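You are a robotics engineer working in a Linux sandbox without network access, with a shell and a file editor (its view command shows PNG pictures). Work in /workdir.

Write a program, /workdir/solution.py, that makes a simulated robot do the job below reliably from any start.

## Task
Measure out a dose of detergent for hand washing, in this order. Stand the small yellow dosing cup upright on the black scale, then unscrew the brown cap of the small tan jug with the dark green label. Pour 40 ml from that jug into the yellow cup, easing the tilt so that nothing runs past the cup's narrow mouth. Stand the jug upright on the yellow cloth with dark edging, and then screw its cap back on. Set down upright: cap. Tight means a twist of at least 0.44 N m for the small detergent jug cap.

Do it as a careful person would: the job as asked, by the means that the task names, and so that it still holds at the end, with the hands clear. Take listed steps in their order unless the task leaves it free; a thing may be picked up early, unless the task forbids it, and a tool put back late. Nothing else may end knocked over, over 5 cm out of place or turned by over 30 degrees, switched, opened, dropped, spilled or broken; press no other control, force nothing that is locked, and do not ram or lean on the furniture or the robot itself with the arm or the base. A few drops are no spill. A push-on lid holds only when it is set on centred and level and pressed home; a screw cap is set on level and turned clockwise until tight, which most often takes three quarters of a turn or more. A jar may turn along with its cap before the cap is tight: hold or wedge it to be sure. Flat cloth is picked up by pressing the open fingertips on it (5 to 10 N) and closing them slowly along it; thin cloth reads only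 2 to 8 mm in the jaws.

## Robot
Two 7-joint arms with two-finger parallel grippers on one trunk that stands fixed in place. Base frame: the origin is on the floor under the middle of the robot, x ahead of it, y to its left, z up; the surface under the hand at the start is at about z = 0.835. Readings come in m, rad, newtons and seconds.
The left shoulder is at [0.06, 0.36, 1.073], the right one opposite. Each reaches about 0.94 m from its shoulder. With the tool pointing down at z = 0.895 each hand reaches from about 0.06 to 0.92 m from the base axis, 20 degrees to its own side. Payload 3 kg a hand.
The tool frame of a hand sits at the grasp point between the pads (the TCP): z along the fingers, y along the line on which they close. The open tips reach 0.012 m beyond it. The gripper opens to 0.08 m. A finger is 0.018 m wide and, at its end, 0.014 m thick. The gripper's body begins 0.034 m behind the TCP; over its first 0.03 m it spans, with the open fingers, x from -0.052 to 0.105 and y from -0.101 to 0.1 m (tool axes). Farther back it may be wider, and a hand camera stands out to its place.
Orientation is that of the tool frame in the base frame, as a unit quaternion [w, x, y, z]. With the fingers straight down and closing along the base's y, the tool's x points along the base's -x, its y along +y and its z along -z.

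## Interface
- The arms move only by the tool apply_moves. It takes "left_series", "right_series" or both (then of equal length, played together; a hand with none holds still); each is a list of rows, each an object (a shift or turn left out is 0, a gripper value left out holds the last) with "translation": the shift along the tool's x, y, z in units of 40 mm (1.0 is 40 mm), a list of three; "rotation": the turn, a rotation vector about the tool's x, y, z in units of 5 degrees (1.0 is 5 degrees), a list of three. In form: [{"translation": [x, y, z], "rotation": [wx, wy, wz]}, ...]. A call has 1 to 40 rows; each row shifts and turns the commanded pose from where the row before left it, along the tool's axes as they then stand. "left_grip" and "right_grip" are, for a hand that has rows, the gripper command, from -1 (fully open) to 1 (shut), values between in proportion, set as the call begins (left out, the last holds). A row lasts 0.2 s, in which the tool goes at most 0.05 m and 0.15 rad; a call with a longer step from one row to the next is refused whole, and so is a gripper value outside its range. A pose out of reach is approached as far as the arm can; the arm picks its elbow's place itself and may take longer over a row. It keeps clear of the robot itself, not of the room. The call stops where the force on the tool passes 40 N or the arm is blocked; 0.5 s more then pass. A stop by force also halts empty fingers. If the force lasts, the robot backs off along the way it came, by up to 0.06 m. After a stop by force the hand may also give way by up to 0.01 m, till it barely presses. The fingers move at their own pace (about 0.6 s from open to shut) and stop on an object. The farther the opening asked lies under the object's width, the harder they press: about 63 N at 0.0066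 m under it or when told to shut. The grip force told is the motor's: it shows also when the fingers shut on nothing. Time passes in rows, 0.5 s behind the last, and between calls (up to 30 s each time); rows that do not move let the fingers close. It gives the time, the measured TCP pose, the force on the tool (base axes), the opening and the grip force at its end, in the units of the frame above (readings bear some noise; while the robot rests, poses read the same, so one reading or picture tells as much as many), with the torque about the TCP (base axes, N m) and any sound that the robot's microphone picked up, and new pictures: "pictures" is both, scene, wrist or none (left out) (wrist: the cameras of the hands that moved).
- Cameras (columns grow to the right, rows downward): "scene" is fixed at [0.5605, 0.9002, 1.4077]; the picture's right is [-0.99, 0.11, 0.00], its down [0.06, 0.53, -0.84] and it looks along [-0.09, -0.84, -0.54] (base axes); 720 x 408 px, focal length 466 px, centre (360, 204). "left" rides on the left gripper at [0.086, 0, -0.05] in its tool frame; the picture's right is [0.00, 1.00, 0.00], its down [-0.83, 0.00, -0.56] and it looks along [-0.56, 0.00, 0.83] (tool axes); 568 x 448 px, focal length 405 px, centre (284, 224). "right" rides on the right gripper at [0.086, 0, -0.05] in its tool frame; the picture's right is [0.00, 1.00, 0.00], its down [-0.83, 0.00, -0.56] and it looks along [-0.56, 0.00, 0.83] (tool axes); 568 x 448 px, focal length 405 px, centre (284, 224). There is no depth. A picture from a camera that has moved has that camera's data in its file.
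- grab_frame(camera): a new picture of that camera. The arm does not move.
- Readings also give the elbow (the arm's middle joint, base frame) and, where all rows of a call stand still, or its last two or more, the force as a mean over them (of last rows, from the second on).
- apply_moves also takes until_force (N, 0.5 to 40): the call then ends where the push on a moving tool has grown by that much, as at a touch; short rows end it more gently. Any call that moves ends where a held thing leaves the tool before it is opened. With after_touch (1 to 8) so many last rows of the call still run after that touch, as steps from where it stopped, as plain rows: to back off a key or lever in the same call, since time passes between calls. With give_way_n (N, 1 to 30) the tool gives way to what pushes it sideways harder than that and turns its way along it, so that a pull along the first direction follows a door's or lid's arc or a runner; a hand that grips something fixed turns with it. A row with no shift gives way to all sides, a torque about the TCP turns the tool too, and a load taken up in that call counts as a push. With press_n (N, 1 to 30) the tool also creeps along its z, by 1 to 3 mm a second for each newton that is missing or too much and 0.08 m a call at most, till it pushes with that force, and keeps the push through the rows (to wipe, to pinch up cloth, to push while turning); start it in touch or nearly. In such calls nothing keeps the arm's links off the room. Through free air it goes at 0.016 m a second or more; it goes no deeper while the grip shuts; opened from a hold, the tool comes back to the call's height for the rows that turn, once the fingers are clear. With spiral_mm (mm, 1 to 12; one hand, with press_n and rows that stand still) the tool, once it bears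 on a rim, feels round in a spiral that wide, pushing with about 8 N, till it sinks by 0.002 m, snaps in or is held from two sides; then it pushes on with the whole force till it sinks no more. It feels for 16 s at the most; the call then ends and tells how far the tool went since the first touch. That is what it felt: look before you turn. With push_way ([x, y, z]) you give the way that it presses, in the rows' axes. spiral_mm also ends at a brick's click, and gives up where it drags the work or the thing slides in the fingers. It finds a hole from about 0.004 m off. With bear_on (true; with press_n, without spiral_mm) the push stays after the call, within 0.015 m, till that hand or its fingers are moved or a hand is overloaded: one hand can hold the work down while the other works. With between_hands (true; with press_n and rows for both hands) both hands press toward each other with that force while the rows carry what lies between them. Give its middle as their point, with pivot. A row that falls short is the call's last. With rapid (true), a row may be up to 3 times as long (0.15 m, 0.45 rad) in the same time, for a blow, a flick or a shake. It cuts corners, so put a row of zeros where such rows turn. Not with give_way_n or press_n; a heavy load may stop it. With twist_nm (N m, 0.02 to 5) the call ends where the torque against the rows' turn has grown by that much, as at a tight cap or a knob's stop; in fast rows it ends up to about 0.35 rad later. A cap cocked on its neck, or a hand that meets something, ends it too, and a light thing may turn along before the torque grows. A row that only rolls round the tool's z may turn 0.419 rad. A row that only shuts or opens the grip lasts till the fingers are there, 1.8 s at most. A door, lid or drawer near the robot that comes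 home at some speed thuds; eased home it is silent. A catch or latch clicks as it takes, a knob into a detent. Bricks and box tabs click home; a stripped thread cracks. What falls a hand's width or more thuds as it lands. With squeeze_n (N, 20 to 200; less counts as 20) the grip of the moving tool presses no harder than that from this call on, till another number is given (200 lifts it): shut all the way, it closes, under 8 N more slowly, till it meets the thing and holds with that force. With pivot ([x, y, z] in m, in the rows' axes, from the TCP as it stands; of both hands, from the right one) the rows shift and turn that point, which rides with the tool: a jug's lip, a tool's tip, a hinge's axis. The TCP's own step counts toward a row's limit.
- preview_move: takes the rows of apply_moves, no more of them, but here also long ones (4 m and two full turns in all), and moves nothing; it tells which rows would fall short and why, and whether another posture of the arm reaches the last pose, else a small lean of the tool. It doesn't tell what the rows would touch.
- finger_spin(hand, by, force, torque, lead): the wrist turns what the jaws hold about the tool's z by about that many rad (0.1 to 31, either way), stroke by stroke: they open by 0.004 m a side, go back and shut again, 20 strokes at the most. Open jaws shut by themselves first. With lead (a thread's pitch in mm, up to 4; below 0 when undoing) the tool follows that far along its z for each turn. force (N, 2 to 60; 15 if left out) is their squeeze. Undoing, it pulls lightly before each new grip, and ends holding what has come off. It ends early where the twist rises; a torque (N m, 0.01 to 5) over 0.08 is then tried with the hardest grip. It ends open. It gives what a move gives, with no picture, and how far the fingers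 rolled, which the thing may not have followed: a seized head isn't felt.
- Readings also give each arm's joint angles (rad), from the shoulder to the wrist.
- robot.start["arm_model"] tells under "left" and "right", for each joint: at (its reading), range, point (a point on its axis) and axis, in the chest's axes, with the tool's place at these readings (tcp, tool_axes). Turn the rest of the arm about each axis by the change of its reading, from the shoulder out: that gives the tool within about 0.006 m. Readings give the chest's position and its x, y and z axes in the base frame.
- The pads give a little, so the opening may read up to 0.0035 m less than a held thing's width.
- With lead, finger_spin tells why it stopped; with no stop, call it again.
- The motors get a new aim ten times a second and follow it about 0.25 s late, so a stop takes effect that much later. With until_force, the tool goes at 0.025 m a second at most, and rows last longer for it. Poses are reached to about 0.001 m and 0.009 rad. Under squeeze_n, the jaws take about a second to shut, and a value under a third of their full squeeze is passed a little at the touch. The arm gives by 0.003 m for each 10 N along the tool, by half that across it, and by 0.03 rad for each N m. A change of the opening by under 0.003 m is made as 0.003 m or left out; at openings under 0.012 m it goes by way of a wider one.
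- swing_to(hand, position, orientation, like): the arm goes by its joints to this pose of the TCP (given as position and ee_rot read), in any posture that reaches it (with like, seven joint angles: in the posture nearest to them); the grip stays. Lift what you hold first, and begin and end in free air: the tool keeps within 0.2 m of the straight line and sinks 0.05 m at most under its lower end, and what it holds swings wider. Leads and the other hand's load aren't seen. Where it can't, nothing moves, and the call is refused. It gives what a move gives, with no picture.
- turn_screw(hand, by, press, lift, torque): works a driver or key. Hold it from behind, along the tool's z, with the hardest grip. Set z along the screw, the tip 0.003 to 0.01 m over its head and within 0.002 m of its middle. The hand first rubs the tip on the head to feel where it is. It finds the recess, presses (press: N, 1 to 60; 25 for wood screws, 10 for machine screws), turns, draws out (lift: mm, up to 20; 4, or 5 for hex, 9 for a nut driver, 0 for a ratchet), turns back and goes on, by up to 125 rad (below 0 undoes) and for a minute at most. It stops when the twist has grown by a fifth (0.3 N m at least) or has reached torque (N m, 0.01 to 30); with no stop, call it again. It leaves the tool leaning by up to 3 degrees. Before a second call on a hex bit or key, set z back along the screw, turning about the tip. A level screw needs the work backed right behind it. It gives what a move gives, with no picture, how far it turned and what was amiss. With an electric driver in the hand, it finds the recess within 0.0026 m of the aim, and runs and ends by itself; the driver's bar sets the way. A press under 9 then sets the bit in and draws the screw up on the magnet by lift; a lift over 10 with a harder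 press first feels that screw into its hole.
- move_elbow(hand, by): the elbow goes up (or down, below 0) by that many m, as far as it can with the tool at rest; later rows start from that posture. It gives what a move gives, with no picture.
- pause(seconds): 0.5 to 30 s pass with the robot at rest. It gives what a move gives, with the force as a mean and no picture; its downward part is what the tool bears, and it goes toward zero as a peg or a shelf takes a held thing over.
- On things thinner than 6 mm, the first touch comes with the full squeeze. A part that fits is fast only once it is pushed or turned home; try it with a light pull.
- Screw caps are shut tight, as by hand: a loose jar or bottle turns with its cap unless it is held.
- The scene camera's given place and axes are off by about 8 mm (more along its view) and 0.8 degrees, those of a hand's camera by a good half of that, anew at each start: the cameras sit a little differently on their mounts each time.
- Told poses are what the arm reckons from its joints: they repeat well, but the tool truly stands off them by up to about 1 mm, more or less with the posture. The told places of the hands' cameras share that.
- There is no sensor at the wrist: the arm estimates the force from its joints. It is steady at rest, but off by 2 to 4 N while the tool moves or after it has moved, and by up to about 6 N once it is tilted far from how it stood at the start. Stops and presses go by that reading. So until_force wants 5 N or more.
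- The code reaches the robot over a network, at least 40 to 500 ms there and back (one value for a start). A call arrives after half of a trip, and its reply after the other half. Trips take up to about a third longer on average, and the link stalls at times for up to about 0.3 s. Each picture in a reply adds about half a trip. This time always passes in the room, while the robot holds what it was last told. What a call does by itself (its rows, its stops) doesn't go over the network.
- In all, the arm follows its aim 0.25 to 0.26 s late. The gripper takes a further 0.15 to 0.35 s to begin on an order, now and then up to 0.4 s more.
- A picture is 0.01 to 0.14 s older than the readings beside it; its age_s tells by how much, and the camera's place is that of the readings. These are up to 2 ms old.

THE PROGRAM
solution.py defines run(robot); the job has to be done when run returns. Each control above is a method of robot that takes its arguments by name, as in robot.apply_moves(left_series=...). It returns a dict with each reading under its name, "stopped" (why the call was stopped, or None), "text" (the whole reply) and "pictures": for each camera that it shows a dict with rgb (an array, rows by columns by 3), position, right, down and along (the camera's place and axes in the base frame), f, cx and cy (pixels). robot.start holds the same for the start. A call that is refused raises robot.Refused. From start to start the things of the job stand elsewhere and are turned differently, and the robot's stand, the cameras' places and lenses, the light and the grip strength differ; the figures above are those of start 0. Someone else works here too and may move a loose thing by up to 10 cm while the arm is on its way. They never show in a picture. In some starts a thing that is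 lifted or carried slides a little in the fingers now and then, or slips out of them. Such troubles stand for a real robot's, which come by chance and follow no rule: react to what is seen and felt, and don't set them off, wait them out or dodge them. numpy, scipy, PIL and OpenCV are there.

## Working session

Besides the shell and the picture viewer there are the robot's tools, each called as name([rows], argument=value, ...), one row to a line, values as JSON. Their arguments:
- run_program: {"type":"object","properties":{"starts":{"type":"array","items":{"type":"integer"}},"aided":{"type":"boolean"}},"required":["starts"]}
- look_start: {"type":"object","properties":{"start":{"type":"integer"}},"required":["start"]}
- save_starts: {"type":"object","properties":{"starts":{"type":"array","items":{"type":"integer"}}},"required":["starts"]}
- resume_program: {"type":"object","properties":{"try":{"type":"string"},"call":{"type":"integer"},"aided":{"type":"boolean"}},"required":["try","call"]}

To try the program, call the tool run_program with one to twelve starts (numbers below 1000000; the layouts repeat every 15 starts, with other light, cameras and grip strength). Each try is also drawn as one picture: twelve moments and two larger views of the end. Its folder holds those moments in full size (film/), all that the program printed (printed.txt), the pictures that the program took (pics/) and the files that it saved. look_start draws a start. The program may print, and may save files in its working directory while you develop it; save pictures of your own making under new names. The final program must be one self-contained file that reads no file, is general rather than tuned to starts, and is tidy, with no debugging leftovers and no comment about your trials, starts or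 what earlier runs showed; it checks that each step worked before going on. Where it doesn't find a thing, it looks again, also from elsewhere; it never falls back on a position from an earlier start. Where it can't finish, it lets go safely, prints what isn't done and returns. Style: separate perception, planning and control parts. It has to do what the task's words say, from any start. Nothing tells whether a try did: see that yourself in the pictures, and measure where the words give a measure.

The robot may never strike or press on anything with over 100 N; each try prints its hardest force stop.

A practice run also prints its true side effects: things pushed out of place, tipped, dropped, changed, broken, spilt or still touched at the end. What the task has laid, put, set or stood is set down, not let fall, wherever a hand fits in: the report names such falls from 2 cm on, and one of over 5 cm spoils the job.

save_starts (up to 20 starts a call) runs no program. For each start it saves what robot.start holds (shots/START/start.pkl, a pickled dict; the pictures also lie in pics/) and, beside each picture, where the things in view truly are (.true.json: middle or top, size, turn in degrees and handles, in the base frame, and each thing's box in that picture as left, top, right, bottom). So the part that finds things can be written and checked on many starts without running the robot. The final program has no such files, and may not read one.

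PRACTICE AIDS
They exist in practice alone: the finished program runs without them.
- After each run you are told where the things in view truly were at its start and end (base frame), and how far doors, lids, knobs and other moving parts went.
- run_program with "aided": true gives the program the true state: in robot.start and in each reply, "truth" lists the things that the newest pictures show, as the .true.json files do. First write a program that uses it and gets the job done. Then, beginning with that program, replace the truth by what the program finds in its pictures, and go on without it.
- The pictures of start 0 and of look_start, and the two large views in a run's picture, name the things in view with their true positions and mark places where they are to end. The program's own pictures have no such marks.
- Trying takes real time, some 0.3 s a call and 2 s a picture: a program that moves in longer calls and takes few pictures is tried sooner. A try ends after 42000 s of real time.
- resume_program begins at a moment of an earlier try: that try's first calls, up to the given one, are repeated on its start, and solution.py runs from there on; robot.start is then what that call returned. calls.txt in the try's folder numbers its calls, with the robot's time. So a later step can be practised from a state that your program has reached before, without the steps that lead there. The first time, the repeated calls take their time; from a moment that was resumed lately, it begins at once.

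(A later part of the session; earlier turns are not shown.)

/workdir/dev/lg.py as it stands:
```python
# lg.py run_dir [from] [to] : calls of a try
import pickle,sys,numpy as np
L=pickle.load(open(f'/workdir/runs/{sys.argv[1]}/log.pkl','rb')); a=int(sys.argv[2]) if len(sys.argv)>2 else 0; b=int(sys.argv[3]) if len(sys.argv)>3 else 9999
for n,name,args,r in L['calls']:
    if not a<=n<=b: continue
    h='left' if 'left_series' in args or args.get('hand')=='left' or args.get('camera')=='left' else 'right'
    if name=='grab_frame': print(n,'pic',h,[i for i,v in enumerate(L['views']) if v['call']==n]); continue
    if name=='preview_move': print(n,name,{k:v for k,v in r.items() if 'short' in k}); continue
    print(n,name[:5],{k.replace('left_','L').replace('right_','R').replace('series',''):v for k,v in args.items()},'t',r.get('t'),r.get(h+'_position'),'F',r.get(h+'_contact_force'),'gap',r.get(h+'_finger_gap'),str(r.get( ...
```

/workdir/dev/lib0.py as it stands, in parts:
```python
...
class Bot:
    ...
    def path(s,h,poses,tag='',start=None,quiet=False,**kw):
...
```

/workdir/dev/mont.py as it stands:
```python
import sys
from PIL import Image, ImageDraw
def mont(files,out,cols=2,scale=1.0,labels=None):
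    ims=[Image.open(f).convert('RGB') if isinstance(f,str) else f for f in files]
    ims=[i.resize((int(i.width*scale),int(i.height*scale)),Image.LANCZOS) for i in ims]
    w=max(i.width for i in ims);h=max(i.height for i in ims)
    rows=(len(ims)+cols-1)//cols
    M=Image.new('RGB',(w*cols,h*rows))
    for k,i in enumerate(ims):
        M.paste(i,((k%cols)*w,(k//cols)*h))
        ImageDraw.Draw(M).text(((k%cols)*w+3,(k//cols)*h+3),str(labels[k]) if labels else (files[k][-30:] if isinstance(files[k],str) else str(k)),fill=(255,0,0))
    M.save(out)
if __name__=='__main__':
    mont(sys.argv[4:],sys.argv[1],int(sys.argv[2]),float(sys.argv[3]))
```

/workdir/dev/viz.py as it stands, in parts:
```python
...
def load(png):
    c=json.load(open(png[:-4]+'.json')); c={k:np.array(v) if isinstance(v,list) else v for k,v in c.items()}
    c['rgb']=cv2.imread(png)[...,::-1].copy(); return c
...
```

run_program(starts=[2,4,13,11,1,3], aided=true)

```text
start 2: the program ran to its end; ended at 352 s after 224 calls; force stops 0; side effects: none; picture: runs/014_start2/film.png
truly, at the start (base frame, m): dosing cap middle [0.422, 0.302, 0.864], turned -6.0 degrees; powder scale pan top [0.498, 0.5, 0.853], turned -90.0 degrees; small detergent jug middle [0.492, 0.195, 0.923], turned 9.0 degrees; microfibre cloth middle [0.501, 0.08, 0.844], its own corners [[0.449, 0.029, 0.838], [0.615, 0.056, 0.841], [0.555, 0.151, 0.839], [0.391, 0.13, 0.838]], 45% lying open; small detergent jug cap middle [0.474, 0.192, 1.019], turned 9.0 degrees; spray can cap middle [0.472, -0.092, 0.968], turned 70.0 degrees; face mist nozzle middle [0.472, -0.092, 0.964], slid to -0.0 (shut 0.0, open 0.004); powder scale tare button middle [0.394, 0.445, 0.854], slid to -0.0 (shut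 0.0, open 0.002); powder scale middle [0.48, 0.5, 0.844], turned -90.0 degrees; spray can middle [0.472, -0.092, 0.895], turned 70.0 degrees; detergent jug cap middle [0.427, -0.262, 1.076], turned -97.0 degrees; hand wash bottle pump middle [0.74, 0.535, 0.996], slid to -0.0 (shut 0.0, open 0.013); wax tin middle [0.67, 0.46, 0.848], turned -90.0 degrees; wax tin middle [0.682, 0.395, 0.848], turned -90.0 degrees; sponge middle [0.64, 0.3, 0.851]
truly, at the end (base frame, m): dosing cap middle [0.497, 0.503, 0.882], turned -3.0 degrees; powder scale pan top [0.498, 0.5, 0.853], turned -90.0 degrees; small detergent jug middle [0.482, 0.091, 0.935], turned -71.0 degrees; microfibre cloth middle [0.503, 0.081, 0.843], its own corners [[0.454, 0.028, 0.838], [0.617, 0.064, 0.841], [0.553, 0.154, 0.839], [0.39, 0.124, 0.838]], 45% lying open; detergent jug cap middle [0.427, -0.262, 1.076], turned -97.0 degrees; spray can cap middle [0.472, -0.092, 0.968], turned 70.0 degrees; face mist nozzle middle [0.472, -0.092, 0.964], slid to -0.0 (shut 0.0, open 0.004); big detergent jug middle [0.423, -0.291, 0.952], turned -97.0 degrees; spray can middle [0.472, -0.092, 0.895], turned 70.0 degrees; powder scale middle [0.48, 0.5, 0.844], turned -90.0 degrees; powder scale tare button middle [0.394, 0.445, 0.854], slid to -0.0 (shut 0.0, open 0.002); small detergent jug cap middle [0.478, 0.118, 1.029], turned 119.0 degrees; hand wash bottle pump middle [0.74, 0.535, 0.996], slid to -0.0 (shut 0.0, open 0.013); wax tin middle [0.67, 0.46, 0.848], turned -90.0 degrees
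truly, parts that move: face mist nozzle slides from 0 (shut) to 4 (open) mm: -0 at the start, -0 to -0 on the way, -0 at the end; powder scale tare button slides from 0 (shut) to 2 (open) mm: -0 at the start, -0 to -0 on the way, -0 at the end; hand wash bottle pump slides from 0 (shut) to 13 (open) mm: -0 at the start, -0 to -0 on the way, -0 at the end; electric toothbrush power button slides from 0 (shut) to 2 (open) mm: -0 at the start, -0 to -0 on the way, -0 at the end; spray bottle trigger turns from 0 (shut) to 20 (open) degrees: -0 at the start, -0 to -0 on the way, -0 at the end; wax warmer dial turns from 0 (shut) to 120 (open) degrees: 0 at the start, 0 to 0 on the way, 0 at the end; wax warmer lid turns from 0 (shut) to 105 (open) degrees: -0 at the start, -0 to -0 on the way, -0 at the end
 3.6], -0.6, 'lean', 2.7) true [0.429 0.249 0.835] -84 0
  call 59 finger_spin 120.8 it has come off its thread and is still held {}
  BAD confirm OPEN_JUG_LOOK v 17 None true [0.43  0.249 0.835] -84 1
done unscrew 132.6
in hand [ 0.0058  0.0022 -0.0081] [ 1.8 -0.4  2.5] 0.8
  BAD confirm CUP_LOOK v 19 ([0.5, 5.9, 0.0], 0.0, 'lean', 0.0) true [0.497 0.503 0.853] 0 0
pour 162.3 55.8 55.68 16 0.9
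pour 163.6 56.6 56.54 16 0.91
pour 164.9 57.4 57.33 16 0.91
pour 166.4 58.2 58.32 16 0.91
pour 167.8 59.0 59.16 16 0.9
pour 169.1 59.8 59.62 16 0.9
pour 170.5 60.6 60.51 16 0.91
pour 171.8 61.4 61.65 16 0.91
pour 173.2 62.2 61.98 16 0.9
pour 174.5 63.0 62.91 16 0.91
pour 175.9 63.8 63.7 16 0.91
pour 177.2 64.6 64.63 16 0.91
pour 178.6 65.4 65.16 16 0.91
pour 180.0 66.2 66.21 16 0.92
pour 181.3 67.0 67.07 16 0.91
pour 182.7 67.8 67.93 16 0.9
pour 184.1 68.6 68.69 16 0.91
pour 185.4 69.4 69.26 16 0.91
pour 186.8 70.2 70.09 17 0.9
pour 188.1 70.45 70.5 18 0.91
pour 189.5 70.7 70.5 20 0.91
pour 190.8 70.95 70.5 20 0.91
pour 192.2 71.2 71.0 22 0.92
pour 193.7 71.45 71.5 24 0.92
pour 195.1 71.45 71.5 26 0.92
pour 196.5 71.45 71.5 26 0.92
pour 197.9 71.7 71.5 26 0.92
pour 199.3 71.95 71.5 26 0.92
pour 200.6 72.2 72.29 27 0.92
pour 202.0 72.45 72.29 29 0.92
pour 203.6 72.7 72.29 29 0.92
pour 205.0 72.95 73.1 29 0.92
pour 206.3 73.2 73.14 32 0.91
pour 207.6 73.2 73.14 35 0.89
pour 209.1 73.2 73.14 38 0.91
pour 210.4 73.2 73.14 40 0.91
pour 211.8 73.2 73.14 42 0.93
pour 213.2 73.2 73.14 44 0.92
pour 214.6 73.2 73.14 44 0.92
pour 215.9 73.2 73.14 44 0.92
pour 217.3 73.45 73.14 45 0.91
pour 218.9 73.7 73.54 46 0.91
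pour 220.3 73.7 73.5 49 0.92
pour 221.6 73.7 73.5 49 0.92
pour 222.9 73.7 73.68 49 0.92
pour 224.3 73.95 73.68 49 0.92
pour 225.6 74.2 74.44 49 0.92
pour 227.0 74.45 74.35 50 0.89
pour 228.3 74.45 74.35 50 0.89
pour 229.7 74.7 74.35 50 0.89
pour 231.0 74.95 74.99 52 0.9
pour 232.4 74.95 75.02 54 0.89
back 234.0 69.95 56
back 236.1 69.95 56
back 238.2 69.95 56
in hand [ 0.0031 -0.0013 -0.0032] [0.2 0.4 3. ] 0.64
final 56 16
done pour 249.2
  BAD confirm OPEN_JUG_LOOK v 79 None true [0.477 0.101 0.844] -70 3
done jug_onto_cloth 278.9
  BAD confirm OPEN_JUG_LOOK v 81 None true [0.474 0.1   0.844] -70 3
cap at [-0.00077865  0.0004498   0.0131    ]
  call 214 finger_spin 331.0 the twist at the wrist rose to the torque asked for {}
spin the twist at the wrist rose to the torque asked for 5.411 [-0.0036834   0.00065571  0.01      ]
done screw_cap_on 345.3
done finish 352.2

start 4: the program ran to its end; ended at 272 s after 150 calls; force stops 0; side effects: none; picture: runs/014_start4/film.png
truly, at the start (base frame, m): dosing cap middle [0.532, 0.301, 0.864], turned -29.0 degrees; powder scale pan top [0.498, 0.45, 0.853], turned -90.0 degrees; small detergent jug middle [0.414, 0.148, 0.923], turned -164.0 degrees; microfibre cloth middle [0.501, 0.03, 0.844], its own corners [[0.449, -0.021, 0.838], [0.615, 0.006, 0.841], [0.555, 0.101, 0.839], [0.391, 0.08, 0.838]], 45% lying open; hair oil bottle middle [0.764, -0.035, 1.251], turned -93.0 degrees; cleansing oil bottle middle [0.765, 0.038, 1.261], turned -95.0 degrees; spray bottle trigger middle [0.783, 0.135, 1.06], turned to -0.0 degrees (shut 0.0, open 20.0); small detergent jug cap middle [0.432, 0.153, 1.019], turned -164.0 degrees; hand wash bottle pump middle [0.74, 0.485, 0.996], slid to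 -0.0 (shut 0.0, open 0.013); powder scale middle [0.48, 0.45, 0.844], turned -90.0 degrees; spray bottle middle [0.77, 0.17, 0.97], turned 110.0 degrees; electric toothbrush head middle [0.722, 0.74, 1.053], turned to -40.0 degrees (shut -40.0, open 40.0); powder scale tare button middle [0.394, 0.395, 0.854], slid to -0.0 (shut 0.0, open 0.002); soap bar middle [0.75, 0.075, 0.848], turned -10.0 degrees; hand wash bottle middle [0.75, 0.485, 0.902], turned -90.0 degrees; wax tin middle [0.67, 0.41, 0.848], turned -90.0 degrees
truly, at the end (base frame, m): small detergent jug middle [0.481, 0.04, 0.935], turned -70.0 degrees; microfibre cloth middle [0.501, 0.03, 0.843], its own corners [[0.451, -0.022, 0.838], [0.615, 0.01, 0.841], [0.554, 0.101, 0.839], [0.39, 0.077, 0.838]], 45% lying open; detergent jug cap middle [0.427, -0.312, 1.076], turned -97.0 degrees; spray can cap middle [0.472, -0.142, 0.968], turned 70.0 degrees; face mist nozzle middle [0.472, -0.142, 0.964], slid to -0.0 (shut 0.0, open 0.004); small detergent jug cap middle [0.478, 0.066, 1.029], turned 111.0 degrees; spray can middle [0.472, -0.142, 0.895], turned 70.0 degrees; big detergent jug middle [0.423, -0.341, 0.952], turned -97.0 degrees; hair oil bottle middle [0.764, -0.035, 1.251], turned -93.0 degrees; cleansing oil bottle middle [0.765, 0.038, 1.261], turned -95.0 degrees
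truly, parts that move: spray bottle trigger turns from 0 (shut) to 20 (open) degrees: -0 at the start, -0 to -0 on the way, -0 at the end; hand wash bottle pump slides from 0 (shut) to 13 (open) mm: -0 at the start, -0 to -0 on the way, -0 at the end; electric toothbrush head turns from -40 (shut) to 40 (open) degrees: -40 at the start, -40 to -40 on the way, -40 at the end; powder scale tare button slides from 0 (shut) to 2 (open) mm: -0 at the start, -0 to -0 on the way, -0 at the end; electric toothbrush power button slides from 0 (shut) to 2 (open) mm: -0 at the start, -0 to -0 on the way, -0 at the end; face mist nozzle slides from 0 (shut) to 4 (open) mm: -0 at the start, -0 to -0 on the way, -0 at the end; wax warmer dial turns from 0 (shut) to 120 (open) degrees: 0 at the start, 0 to 0 on the way, 0 at the end
done survey 21.4
done cup_onto_scale 45.0
   confirm SHUT_JUG_LOOK v 13 ([-0.0, -2.6, 0.0], -1.0, 'lean', 0.0) true [0.431 0.153 0.835] -164 0
   confirm SHUT_JUG_LOOK v 14 ([-0.2, -2.6, 0.0], 0.4, 'lean', 0.0) true [0.429 0.199 0.835] -83 0
   confirm SHUT_JUG_LOOK v 16 ([1.0, 4.1, 3.4], -0.9, 'lean', 3.1) true [0.428 0.199 0.835] -83 0
  call 58 finger_spin 109.6 it has come off its thread and is still held {}
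  BAD confirm OPEN_JUG_LOOK v 17 None true [0.428 0.199 0.835] -83 1
done unscrew 119.9
in hand [ 0.0076  0.0015 -0.001 ] [ 0.7 -3.7  2.2] 0.75
pour 145.9 55.8 55.59 16 0.93
pour 146.9 56.6 56.31 16 0.93
pour 148.1 57.4 57.12 16 0.93
pour 149.1 58.2 58.21 16 0.92
pour 150.0 59.0 58.61 16 0.93
pour 151.0 59.8 59.61 16 0.93
pour 152.0 60.6 60.37 16 0.92
pour 153.0 61.4 61.18 16 0.93
pour 154.0 62.2 61.94 16 0.92
pour 155.0 63.0 62.59 16 0.93
pour 156.0 63.8 63.76 16 0.92
pour 157.0 64.6 64.18 16 0.92
pour 158.0 65.4 65.08 16 0.92
pour 159.1 66.2 65.85 18 0.93
pour 160.1 66.45 65.9 16 0.92
pour 161.1 66.7 66.3 61 0.92
back 162.3 61.7 16
back 164.1 61.7 16
back 165.9 61.7 16
in hand [ 0.0082  0.0022 -0.0025] [ 0.5 -0.2  2.2] 0.65
final 16 16
done pour 175.0
  BAD confirm OPEN_JUG_LOOK v 43 None true [0.474 0.049 0.845] -70 2
done jug_onto_cloth 201.6
  BAD confirm OPEN_JUG_LOOK v 45 None true [0.473 0.049 0.845] -70 2
cap at [0.00013548 0.00032992 0.0139    ]
  call 140 finger_spin 254.2 the twist at the wrist rose to the torque asked for {}
spin the twist at the wrist rose to the torque asked for 5.585 [-0.00353036 -0.00184761  0.0055    ]
done screw_cap_on 266.6
done finish 271.7

start 13: the program ran to its end; ended at 323 s after 243 calls; force stops 0; side effects: none; picture: runs/014_start13/film.png
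truly, at the start (base frame, m): dosing cap middle [0.424, 0.235, 0.864], turned 109.0 degrees; powder scale pan top [0.548, 0.4, 0.853], turned -90.0 degrees; small detergent jug middle [0.432, 0.132, 0.923], turned -2.0 degrees; microfibre cloth middle [0.551, -0.02, 0.844], its own corners [[0.499, -0.071, 0.838], [0.665, -0.044, 0.841], [0.605, 0.051, 0.839], [0.441, 0.03, 0.838]], 45% lying open; spray can cap middle [0.522, -0.192, 0.968], turned 70.0 degrees; face mist nozzle middle [0.522, -0.192, 0.964], slid to -0.0 (shut 0.0, open 0.004); small detergent jug cap middle [0.414, 0.133, 1.019], turned -2.0 degrees; powder scale middle [0.53, 0.4, 0.844], turned -90.0 degrees; spray can middle [0.522, -0.192, 0.895], turned 70.0 degrees; hand wash bottle pump middle [0.79, 0.435, 0.996], slid to -0.0 (shut 0.0, open 0.013); powder scale tare button middle [0.444, 0.345, 0.854], slid to -0.0 (shut 0.0, open 0.002); penlight battery middle [0.718, 0.537, 0.842], turned 9.0 degrees; penlight battery middle [0.71, 0.57, 0.842], turned 4.0 degrees; wax tin middle [0.72, 0.36, 0.848], turned -90.0 degrees; electric toothbrush power button middle [0.763, 0.69, 0.935], slid to -0.0 (shut 0.0, open 0.002); spray bottle middle [0.82, 0.12, 0.97], turned 110.0 degrees
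truly, at the end (base frame, m): dosing cap middle [0.549, 0.404, 0.882], turned 109.0 degrees; powder scale pan top [0.548, 0.4, 0.853], turned -90.0 degrees; small detergent jug middle [0.531, -0.005, 0.935], turned -70.0 degrees; microfibre cloth middle [0.551, -0.019, 0.843], its own corners [[0.501, -0.072, 0.838], [0.665, -0.038, 0.841], [0.602, 0.053, 0.839], [0.439, 0.026, 0.838]], 45% lying open; detergent jug cap middle [0.477, -0.362, 1.076], turned -97.0 degrees; spray can cap middle [0.522, -0.192, 0.968], turned 70.0 degrees; face mist nozzle middle [0.522, -0.192, 0.964], slid to -0.0 (shut 0.0, open 0.004); small detergent jug cap middle [0.527, 0.023, 1.029], turned 109.0 degrees; spray can middle [0.522, -0.192, 0.895], turned 70.0 degrees; big detergent jug middle [0.473, -0.391, 0.952], turned -97.0 degrees; powder scale middle [0.53, 0.4, 0.844], turned -90.0 degrees; powder scale tare button middle [0.444, 0.345, 0.854], slid to -0.0 (shut 0.0, open 0.002)
truly, parts that move: face mist nozzle slides from 0 (shut) to 4 (open) mm: -0 at the start, -0 to -0 on the way, -0 at the end; hand wash bottle pump slides from 0 (shut) to 13 (open) mm: -0 at the start, -0 to -0 on the way, -0 at the end; powder scale tare button slides from 0 (shut) to 2 (open) mm: -0 at the start, -0 to -0 on the way, -0 at the end; electric toothbrush power button slides from 0 (shut) to 2 (open) mm: -0 at the start, -0 to -0 on the way, -0 at the end; wax warmer dial turns from 0 (shut) to 120 (open) degrees: 0 at the start, 0 to 0 on the way, 0 at the end; wax warmer lid turns from 0 (shut) to 105 (open) degrees: -0 at the start, -0 to -0 on the way, -0 at the end; spray bottle trigger turns from 0 (shut) to 20 (open) degrees: -0 at the start, -0 to -0 on the way, -0 at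 the end
nd [ 0.0078  0.0044 -0.0096] [1.4 0.1 1.8] 0.79
pour 150.7 55.8 55.79 16 0.91
pour 151.7 56.6 56.54 16 0.9
pour 152.8 57.4 57.48 16 0.91
pour 153.8 58.2 58.44 16 0.91
pour 154.8 59.0 59.31 16 0.91
pour 155.8 59.8 59.92 16 0.91
pour 156.8 60.6 60.84 16 0.91
pour 157.8 61.4 61.49 16 0.91
pour 158.8 62.2 62.26 16 0.91
pour 159.8 63.0 62.97 16 0.91
pour 160.8 63.8 63.85 16 0.91
pour 161.7 64.6 64.64 16 0.91
pour 162.7 65.4 65.41 16 0.91
pour 163.7 66.2 66.13 16 0.91
pour 164.7 67.0 67.05 16 0.91
pour 165.7 67.8 67.83 16 0.91
pour 166.7 68.6 68.61 16 0.91
pour 167.7 69.4 69.45 16 0.91
pour 168.7 70.2 70.34 16 0.91
pour 169.7 71.0 70.81 16 0.91
pour 170.7 71.8 71.95 16 0.91
pour 171.7 72.6 72.53 16 0.91
pour 172.8 73.4 73.42 17 0.89
pour 173.8 73.65 73.78 17 0.89
pour 174.8 73.9 73.96 18 0.91
pour 175.8 74.15 74.25 19 0.91
pour 176.8 74.4 74.32 20 0.91
pour 177.8 74.65 74.59 21 0.92
pour 178.8 74.9 74.83 23 0.91
pour 179.8 75.15 75.31 24 0.91
pour 180.8 75.4 75.4 25 0.91
pour 181.8 75.65 75.6 27 0.91
pour 182.8 75.65 75.6 29 0.92
pour 183.8 75.65 75.6 30 0.9
pour 184.8 75.9 76.04 30 0.9
pour 185.8 76.15 76.18 32 0.9
pour 186.8 76.4 76.37 35 0.9
pour 187.8 76.4 76.37 37 0.9
pour 188.8 76.4 76.37 38 0.91
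pour 189.8 76.4 76.37 40 0.91
pour 190.8 76.4 76.37 41 0.91
pour 191.8 76.4 76.37 42 0.92
pour 192.8 76.4 76.37 43 0.92
pour 193.8 76.4 76.37 44 0.91
pour 194.8 76.4 76.37 45 0.9
pour 195.8 76.4 76.37 46 0.92
pour 196.8 76.4 76.37 46 0.92
pour 197.8 76.65 76.52 47 0.91
pour 198.8 76.65 76.52 47 0.91
pour 199.9 76.9 76.76 47 0.91
pour 200.9 77.15 77.29 49 0.92
pour 201.9 77.15 77.32 51 0.88
pour 202.9 76.65 76.81 51 0.88
pour 203.9 76.65 76.81 52 0.9
pour 204.9 76.65 76.81 52 0.9
pour 205.9 76.65 76.81 52 0.9
pour 206.9 76.9 76.81 52 0.9
pour 207.8 77.15 77.09 52 0.9
pour 208.8 77.4 77.18 53 0.89
pour 209.8 77.4 77.18 53 0.89
pour 210.8 77.65 77.84 54 0.88
pour 211.8 77.65 77.79 56 0.89
back 213.0 72.65 56
back 214.8 72.65 57
back 216.6 72.65 57
in hand [ 0.0018  0.0007 -0.0046] [0.2 1.  2.5] 0.58
final 57 16
done pour 226.3
  BAD confirm OPEN_JUG_LOOK v 89 None true [0.527 0.004 0.843] -70 4
done jug_onto_cloth 253.0
  BAD confirm OPEN_JUG_LOOK v 91 None true [0.523 0.002 0.844] -70 4
cap at [-0.00054822 -0.00037899  0.0142    ]
  call 233 finger_spin 304.4 the twist at the wrist rose to the torque asked for {}
spin the twist at the wrist rose to the torque asked for 5.585 [-2.30806805e-03  4.87056541e-05  3.40000000e-03]
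done screw_cap_on 317.1
done finish 322.9

start 11: the program ran to its end; ended at 56 s after 43 calls; force stops 0; side effects: none; picture: runs/014_start11/film.png
truly, at the start (base frame, m): dosing cap middle [0.443, 0.314, 0.864], turned -175.0 degrees; powder scale pan top [0.548, 0.45, 0.853], turned -90.0 degrees; small detergent jug middle [0.7, 0.085, 0.923], turned -88.0 degrees; microfibre cloth middle [0.551, 0.03, 0.844], its own corners [[0.499, -0.021, 0.838], [0.665, 0.006, 0.841], [0.605, 0.101, 0.839], [0.441, 0.08, 0.838]], 45% lying open; hair oil bottle middle [0.814, -0.035, 1.251], turned -93.0 degrees; mirror cabinet hair oil bottle lid middle [0.813, -0.035, 1.311], turned to -0.0 degrees (shut 0.0, open 150.0); cleansing oil bottle middle [0.815, 0.038, 1.261], turned -95.0 degrees; spray can cap middle [0.522, -0.142, 0.968], turned 70.0 degrees; face mist nozzle middle [0.522, -0.142, 0.964], slid to -0.0 (shut 0.0, open 0.004); mirror cabinet cleansing oil bottle lid middle [0.814, 0.038, 1.331], turned to -0.0 degrees (shut 0.0, open 150.0); small detergent jug cap middle [0.699, 0.103, 1.019], turned -88.0 degrees; detergent jug cap middle [0.477, -0.312, 1.076], turned -97.0 degrees; spray can middle [0.522, -0.142, 0.895], turned 70.0 degrees; powder scale tare button middle [0.444, 0.395, 0.854], slid to -0.0 (shut 0.0, open 0.002); spray bottle trigger middle [0.833, 0.135, 1.06], turned to -0.0 degrees (shut 0.0, open 20.0); powder scale middle [0.53, 0.45, 0.844], turned -90.0 degrees
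truly, at the end (base frame, m): small detergent jug middle [0.65, 0.104, 0.926], turned -87.0 degrees; microfibre cloth middle [0.551, 0.028, 0.844], its own corners [[0.498, -0.021, 0.838], [0.663, 0.0, 0.841], [0.606, 0.098, 0.839], [0.441, 0.081, 0.838]], 45% lying open; small detergent jug cap middle [0.649, 0.129, 1.021], turned -87.0 degrees; detergent jug cap middle [0.477, -0.312, 1.076], turned -97.0 degrees; spray bottle trigger middle [0.833, 0.135, 1.06], turned to -0.0 degrees (shut 0.0, open 20.0); sponge middle [0.69, 0.25, 0.851]; spray can cap middle [0.522, -0.142, 0.968], turned 70.0 degrees; spray bottle middle [0.82, 0.17, 0.97], turned 110.0 degrees; face mist nozzle middle [0.522, -0.142, 0.964], slid to -0.0 (shut 0.0, open 0.004); wax tin middle [0.744, 0.28, 0.848], turned -90.0 degrees; soap bar middle [0.8, 0.075, 0.848], turned -10.0 degrees; cleansing oil bottle middle [0.815, 0.038, 1.261], turned -95.0 degrees; wax tin middle [0.732, 0.345, 0.848], turned -90.0 degrees; spray can middle [0.522, -0.142, 0.895], turned 70.0 degrees; hair oil bottle middle [0.814, -0.035, 1.251], turned -93.0 degrees; big detergent jug middle [0.473, -0.341, 0.952], turned -97.0 degrees
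truly, parts that move: mirror cabinet hair oil bottle lid turns from 0 (shut) to 150 (open) degrees: -0 at the start, -0 to -0 on the way, -0 at the end; face mist nozzle slides from 0 (shut) to 4 (open) mm: -0 at the start, -0 to -0 on the way, -0 at the end; mirror cabinet cleansing oil bottle lid turns from 0 (shut) to 150 (open) degrees: -0 at the start, -0 to -0 on the way, -0 at the end; powder scale tare button slides from 0 (shut) to 2 (open) mm: -0 at the start, -0 to -0 on the way, -0 at the end; spray bottle trigger turns from 0 (shut) to 20 (open) degrees: -0 at the start, -0 to -0 on the way, -0 at the end; hand wash bottle pump slides from 0 (shut) to 13 (open) mm: -0 at the start, -0 to -0 on the way, -0 at the end
done survey 21.3
done cup_onto_scale 43.7
  call 41 apply_moves 55.5 stopped in row 9 (left hand): the held thing left the tool; the commanded pose is now the measured one {}
TROUBLE unscrew the jug's top slipped out of the left hand 55.5

start 1: the program ran to its end; ended at 111 s after 62 calls; force stops 0; side effects: small detergent is still touched; picture: runs/014_start1/film.png
truly, at the start (base frame, m): dosing cap middle [0.494, 0.303, 0.864], turned 105.0 degrees; powder scale pan top [0.498, 0.45, 0.853], turned -90.0 degrees; small detergent jug middle [0.448, 0.195, 0.923], turned -164.0 degrees; microfibre cloth middle [0.501, 0.03, 0.844], its own corners [[0.449, -0.021, 0.838], [0.615, 0.006, 0.841], [0.555, 0.101, 0.839], [0.391, 0.08, 0.838]], 45% lying open; small detergent jug cap middle [0.466, 0.2, 1.019], turned -164.0 degrees; powder scale middle [0.48, 0.45, 0.844], turned -90.0 degrees; powder scale tare button middle [0.394, 0.395, 0.854], slid to -0.0 (shut 0.0, open 0.002); spray can cap middle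 [0.472, -0.142, 0.968], turned 70.0 degrees; face mist nozzle middle [0.472, -0.142, 0.964], slid to -0.0 (shut 0.0, open 0.004); spray bottle trigger middle [0.783, 0.136, 1.06], turned to -0.0 degrees (shut 0.0, open 20.0); penlight battery middle [0.66, 0.62, 0.842], turned 4.0 degrees; penlight battery middle [0.668, 0.587, 0.842], turned 9.0 degrees; spray can middle [0.472, -0.142, 0.895], turned 70.0 degrees; penlight battery middle [0.668, 0.653, 0.842], turned -1.0 degrees; penlight battery middle [0.66, 0.684, 0.842], turned -6.0 degrees; electric toothbrush power button middle [0.713, 0.74, 0.935], slid to -0.0 (shut 0.0, open 0.002)
truly, at the end (base frame, m): dosing cap middle [0.497, 0.45, 0.882], turned 105.0 degrees; powder scale pan top [0.498, 0.45, 0.853], turned -90.0 degrees; small detergent jug middle [0.427, 0.181, 0.923], turned -83.0 degrees; microfibre cloth middle [0.501, 0.03, 0.844], its own corners [[0.449, -0.021, 0.838], [0.615, 0.006, 0.841], [0.555, 0.101, 0.839], [0.391, 0.08, 0.838]], 45% lying open; small detergent jug cap middle [0.423, 0.199, 1.022], turned -11.0 degrees; powder scale tare button middle [0.394, 0.395, 0.854], slid to -0.0 (shut 0.0, open 0.002); sponge middle [0.64, 0.25, 0.851]; powder scale middle [0.48, 0.45, 0.844], turned -90.0 degrees; wax tin middle [0.694, 0.28, 0.848], turned -90.0 degrees; wax tin middle [0.682, 0.345, 0.848], turned -90.0 degrees; wax tin middle [0.67, 0.41, 0.848], turned -90.0 degrees; spray bottle middle [0.77, 0.17, 0.97], turned 110.0 degrees; spray can cap middle [0.472, -0.142, 0.968], turned 70.0 degrees; face mist nozzle middle [0.472, -0.142, 0.964], slid to -0.0 (shut 0.0, open 0.004); spray can middle [0.472, -0.142, 0.895], turned 70.0 degrees; spray bottle trigger middle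 [0.783, 0.136, 1.06], turned to -0.0 degrees (shut 0.0, open 20.0)
truly, parts that move: powder scale tare button slides from 0 (shut) to 2 (open) mm: -0 at the start, -0 to -0 on the way, -0 at the end; face mist nozzle slides from 0 (shut) to 4 (open) mm: -0 at the start, -0 to -0 on the way, -0 at the end; spray bottle trigger turns from 0 (shut) to 20 (open) degrees: -0 at the start, -0 to -0 on the way, -0 at the end; electric toothbrush power button slides from 0 (shut) to 2 (open) mm: -0 at the start, -0 to -0 on the way, -0 at the end; hand wash bottle pump slides from 0 (shut) to 13 (open) mm: -0 at the start, -0 to -0 on the way, -0 at the end; wax warmer dial turns from 0 (shut) to 120 (open) degrees: 0 at the start, 0 to 0 on the way, 0 at the end
done survey 20.4
   confirm CUP_LOOK v 9 ([-1.6, -2.3, 0.0], 0.0, 'lean', 0.0) true [0.494 0.303 0.835] 0 0
  BAD confirm CUP_LOOK v 10 None true [0.494 0.303 0.835] 0 0
done cup_onto_scale 44.7
   confirm SHUT_JUG_LOOK v 14 ([-2.1, -1.9, 0.0], 0.2, 'lean', 0.0) true [0.427 0.199 0.835] -83 0
   confirm SHUT_JUG_LOOK v 16 ([1.4, 1.9, 1.7], -0.5, 'lean', 2.7) true [0.425 0.199 0.835] -83 1
  call 58 finger_spin 108.2 it has come off its thread and is still held {}
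  call 60 apply_moves 110.7 stopped in row 1 (right hand): the held thing left the tool; the commanded pose is now the measured one {}
TROUBLE unscrew the cap slipped out of the right hand 110.7

start 3: the program ran to its end; ended at 315 s after 149 calls; force stops 0; side effects: none; picture: runs/014_start3/film.png
truly, at the start (base frame, m): dosing cap middle [0.641, 0.257, 0.864], turned -129.0 degrees; powder scale pan top [0.598, 0.45, 0.853], turned -90.0 degrees; small detergent jug middle [0.54, 0.142, 0.923], turned 10.0 degrees; microfibre cloth middle [0.601, 0.03, 0.844], its own corners [[0.549, -0.021, 0.838], [0.715, 0.006, 0.841], [0.655, 0.101, 0.839], [0.491, 0.08, 0.838]], 45% lying open; spray can cap middle [0.572, -0.142, 0.968], turned 70.0 degrees; face mist nozzle middle [0.572, -0.142, 0.964], slid to -0.0 (shut 0.0, open 0.004); small detergent jug cap middle [0.522, 0.139, 1.019], turned 9.0 degrees; detergent jug cap middle [0.527, -0.312, 1.076], turned -97.0 degrees; spray can middle [0.572, -0.142, 0.895], turned 70.0 degrees; powder scale tare button middle [0.494, 0.395, 0.854], slid to -0.0 (shut 0.0, open 0.002); powder scale middle [0.58, 0.45, 0.844], turned -90.0 degrees; hand wash bottle pump middle [0.84, 0.485, 0.996], slid to -0.0 (shut 0.0, open 0.013); spray bottle trigger middle [0.883, 0.136, 1.06], turned to -0.0 degrees (shut 0.0, open 20.0); big detergent jug middle [0.523, -0.341, 0.952], turned -97.0 degrees; wax tin middle [0.77, 0.41, 0.848], turned -90.0 degrees
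truly, at the end (base frame, m): dosing cap middle [0.596, 0.449, 0.882], turned -129.0 degrees; powder scale pan top [0.598, 0.45, 0.853], turned -90.0 degrees; small detergent jug middle [0.581, 0.04, 0.935], turned -70.0 degrees; microfibre cloth middle [0.6, 0.031, 0.843], its own corners [[0.55, -0.021, 0.838], [0.714, 0.01, 0.841], [0.654, 0.101, 0.839], [0.49, 0.078, 0.838]], 45% lying open; detergent jug cap middle [0.527, -0.312, 1.076], turned -97.0 degrees; spray can cap middle [0.572, -0.142, 0.968], turned 70.0 degrees; face mist nozzle middle [0.572, -0.142, 0.964], slid to -0.0 (shut 0.0, open 0.004); small detergent jug cap middle [0.577, 0.066, 1.029], turned 114.0 degrees; spray can middle [0.572, -0.142, 0.895], turned 70.0 degrees; big detergent jug middle [0.523, -0.341, 0.952], turned -97.0 degrees; powder scale tare button middle [0.494, 0.395, 0.854], slid to -0.0 (shut 0.0, open 0.002); powder scale middle [0.58, 0.45, 0.844], turned -90.0 degrees
truly, parts that move: face mist nozzle slides from 0 (shut) to 4 (open) mm: -0 at the start, -0 to -0 on the way, -0 at the end; powder scale tare button slides from 0 (shut) to 2 (open) mm: -0 at the start, -0 to -0 on the way, -0 at the end; hand wash bottle pump slides from 0 (shut) to 13 (open) mm: -0 at the start, -0 to -0 on the way, -0 at the end; spray bottle trigger turns from 0 (shut) to 20 (open) degrees: -0 at the start, -0 to -0 on the way, -0 at the end; wax warmer dial turns from 0 (shut) to 120 (open) degrees: 0 at the start, 0 to 0 on the way, 0 at the end
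   find CUP_LOOK v 8 ([2.5, -0.6, 0.0], 0.0, 'lean', 0.0) true [0.641 0.257 0.835] 0 0
done survey 29.7
  BAD confirm CUP_LOOK v 9 None true [0.641 0.257 0.835] 0 0
done cup_onto_scale 56.4
   confirm SHUT_JUG_LOOK v 14 ([-0.0, -3.2, 0.0], 0.2, 'lean', 0.0) true [0.531 0.2   0.835] -85 0
   confirm SHUT_JUG_LOOK v 16 ([2.9, -0.1, 2.5], -1.0, 'lean', 2.1) true [0.531 0.2   0.835] -85 0
  call 58 finger_spin 127.2 it has come off its thread and is still held {}
  BAD confirm OPEN_JUG_LOOK v 17 None true [0.532 0.199 0.835] -85 1
done unscrew 138.0
in hand [ 0.0052  0.0034 -0.0042] [ 1.1 -1.6  2.1] 0.76
pour 167.5 55.8 55.37 16 0.92
pour 169.1 56.6 56.19 16 0.92
pour 170.7 57.4 57.06 16 0.92
pour 172.4 58.2 57.71 16 0.92
pour 174.0 59.0 58.56 16 0.92
pour 175.6 59.8 59.62 16 0.92
pour 177.3 60.6 60.37 16 0.92
pour 178.8 61.4 61.11 16 0.92
pour 180.4 62.2 61.72 16 0.92
pour 182.1 63.0 62.64 16 0.92
pour 183.7 63.8 63.35 16 0.92
pour 185.3 64.6 64.22 16 0.92
pour 186.9 65.4 65.01 16 0.92
pour 188.5 66.2 65.82 16 0.92
pour 190.1 67.0 66.65 71 0.9
back 191.8 62.0 16
back 194.3 62.0 16
back 196.6 62.0 16
in hand [0.0024 0.0029 0.0028] [ 0.6 -3.3  2.4] 0.62
final 16 16
done pour 207.8
  BAD confirm OPEN_JUG_LOOK v 42 None true [0.575 0.051 0.844] -69 2
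done jug_onto_cloth 240.4
  BAD confirm OPEN_JUG_LOOK v 44 None true [0.572 0.05  0.845] -70 2
cap at [-0.00055651  0.00047537  0.0135    ]
  call 139 finger_spin 295.2 the twist at the wrist rose to the torque asked for {}
spin the twist at the wrist rose to the torque asked for 5.585 [-0.00235954 -0.00067748  0.003     ]
done screw_cap_on 309.0
done finish 315.1
```

```bash
cd /workdir
python3 - <<'EOF'
import pickle,glob,sys
sys.path.insert(0,'dev')
for r,ids in(('014_start4',(33,34,35,36,37)),('014_start3',(34,35,36))):
    L=pickle.load(open(f'/workdir/runs/{r}/log.pkl','rb')); fs=sorted(f for f in glob.glob(f'runs/{r}/pics/*.png') if '/000_' not in f)
    for i in ids:
        v=L['views'][i]; print(r,i,fs[i],v['readings']['t'],v['readings']['left_contact_force'],{k:(t['centre'],t['tilt']) for k,t in v['truth'].items() if 'cap' in k or 'jug' in k})
EOF
```

```text
014_start4 33 runs/014_start4/pics/118_right.png 159.1 [2.3, 1.1, -6.6] {'dosing cap': ([0.495, 0.45, 0.882], 0), 'small detergent jug': ([0.444, 0.494, 0.94], 65), 'small detergent jug cap': ([0.428, 0.179, 0.856], 0)}
014_start4 34 runs/014_start4/pics/121_right.png 160.1 [1.9, 1.2, -7.2] {'dosing cap': ([0.495, 0.45, 0.882], 0), 'small detergent jug': ([0.444, 0.494, 0.94], 65), 'small detergent jug cap': ([0.428, 0.179, 0.856], 0)}
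014_start4 35 runs/014_start4/pics/123_right.png 161.1 [2.7, 1.1, -5.6] {'dosing cap': ([0.495, 0.45, 0.882], 0), 'small detergent jug': ([0.444, 0.495, 0.939], 66), 'small detergent jug cap': ([0.428, 0.179, 0.856], 0)}
014_start4 36 runs/014_start4/pics/125_right.png 162.3 [0.8, 1.2, -7.8] {'dosing cap': ([0.495, 0.45, 0.882], 0), 'small detergent jug': ([0.445, 0.493, 0.944], 61), 'small detergent jug cap': ([0.428, 0.179, 0.856], 0)}
014_start4 37 runs/014_start4/pics/127_right.png 164.1 [0.9, 1.1, -7.7] {'dosing cap': ([0.495, 0.45, 0.882], 0), 'small detergent jug': ([0.445, 0.493, 0.944], 61), 'small detergent jug cap': ([0.428, 0.179, 0.856], 0)}
014_start3 34 runs/014_start3/pics/124_right.png 190.1 [0.9, 0.2, -1.4] {'dosing cap': ([0.596, 0.449, 0.882], 0), 'small detergent jug': ([0.547, 0.492, 0.94], 64), 'small detergent jug cap': ([0.531, 0.179, 0.856], 0)}
014_start3 35 runs/014_start3/pics/126_right.png 191.8 [0.9, -0.2, -4.5] {'dosing cap': ([0.596, 0.449, 0.882], 0), 'small detergent jug': ([0.548, 0.49, 0.945], 59), 'small detergent jug cap': ([0.531, 0.179, 0.856], 0)}
014_start3 36 runs/014_start3/pics/129_right.png 194.3 [1.1, 0.0, -4.4] {'dosing cap': ([0.596, 0.449, 0.882], 0), 'small detergent jug': ([0.548, 0.49, 0.945], 59), 'small detergent jug cap': ([0.531, 0.179, 0.856], 0)}
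```

```bash
cd /workdir; python3 dev/mont.py view/a.png 3 1.1 runs/014_start4/pics/{118,123,125}_right.png runs/014_start3/pics/{124,126}_right.png $(ls runs/014_start13/pics/*right.png | sed -n 60p)
```

```text
(no output)
```

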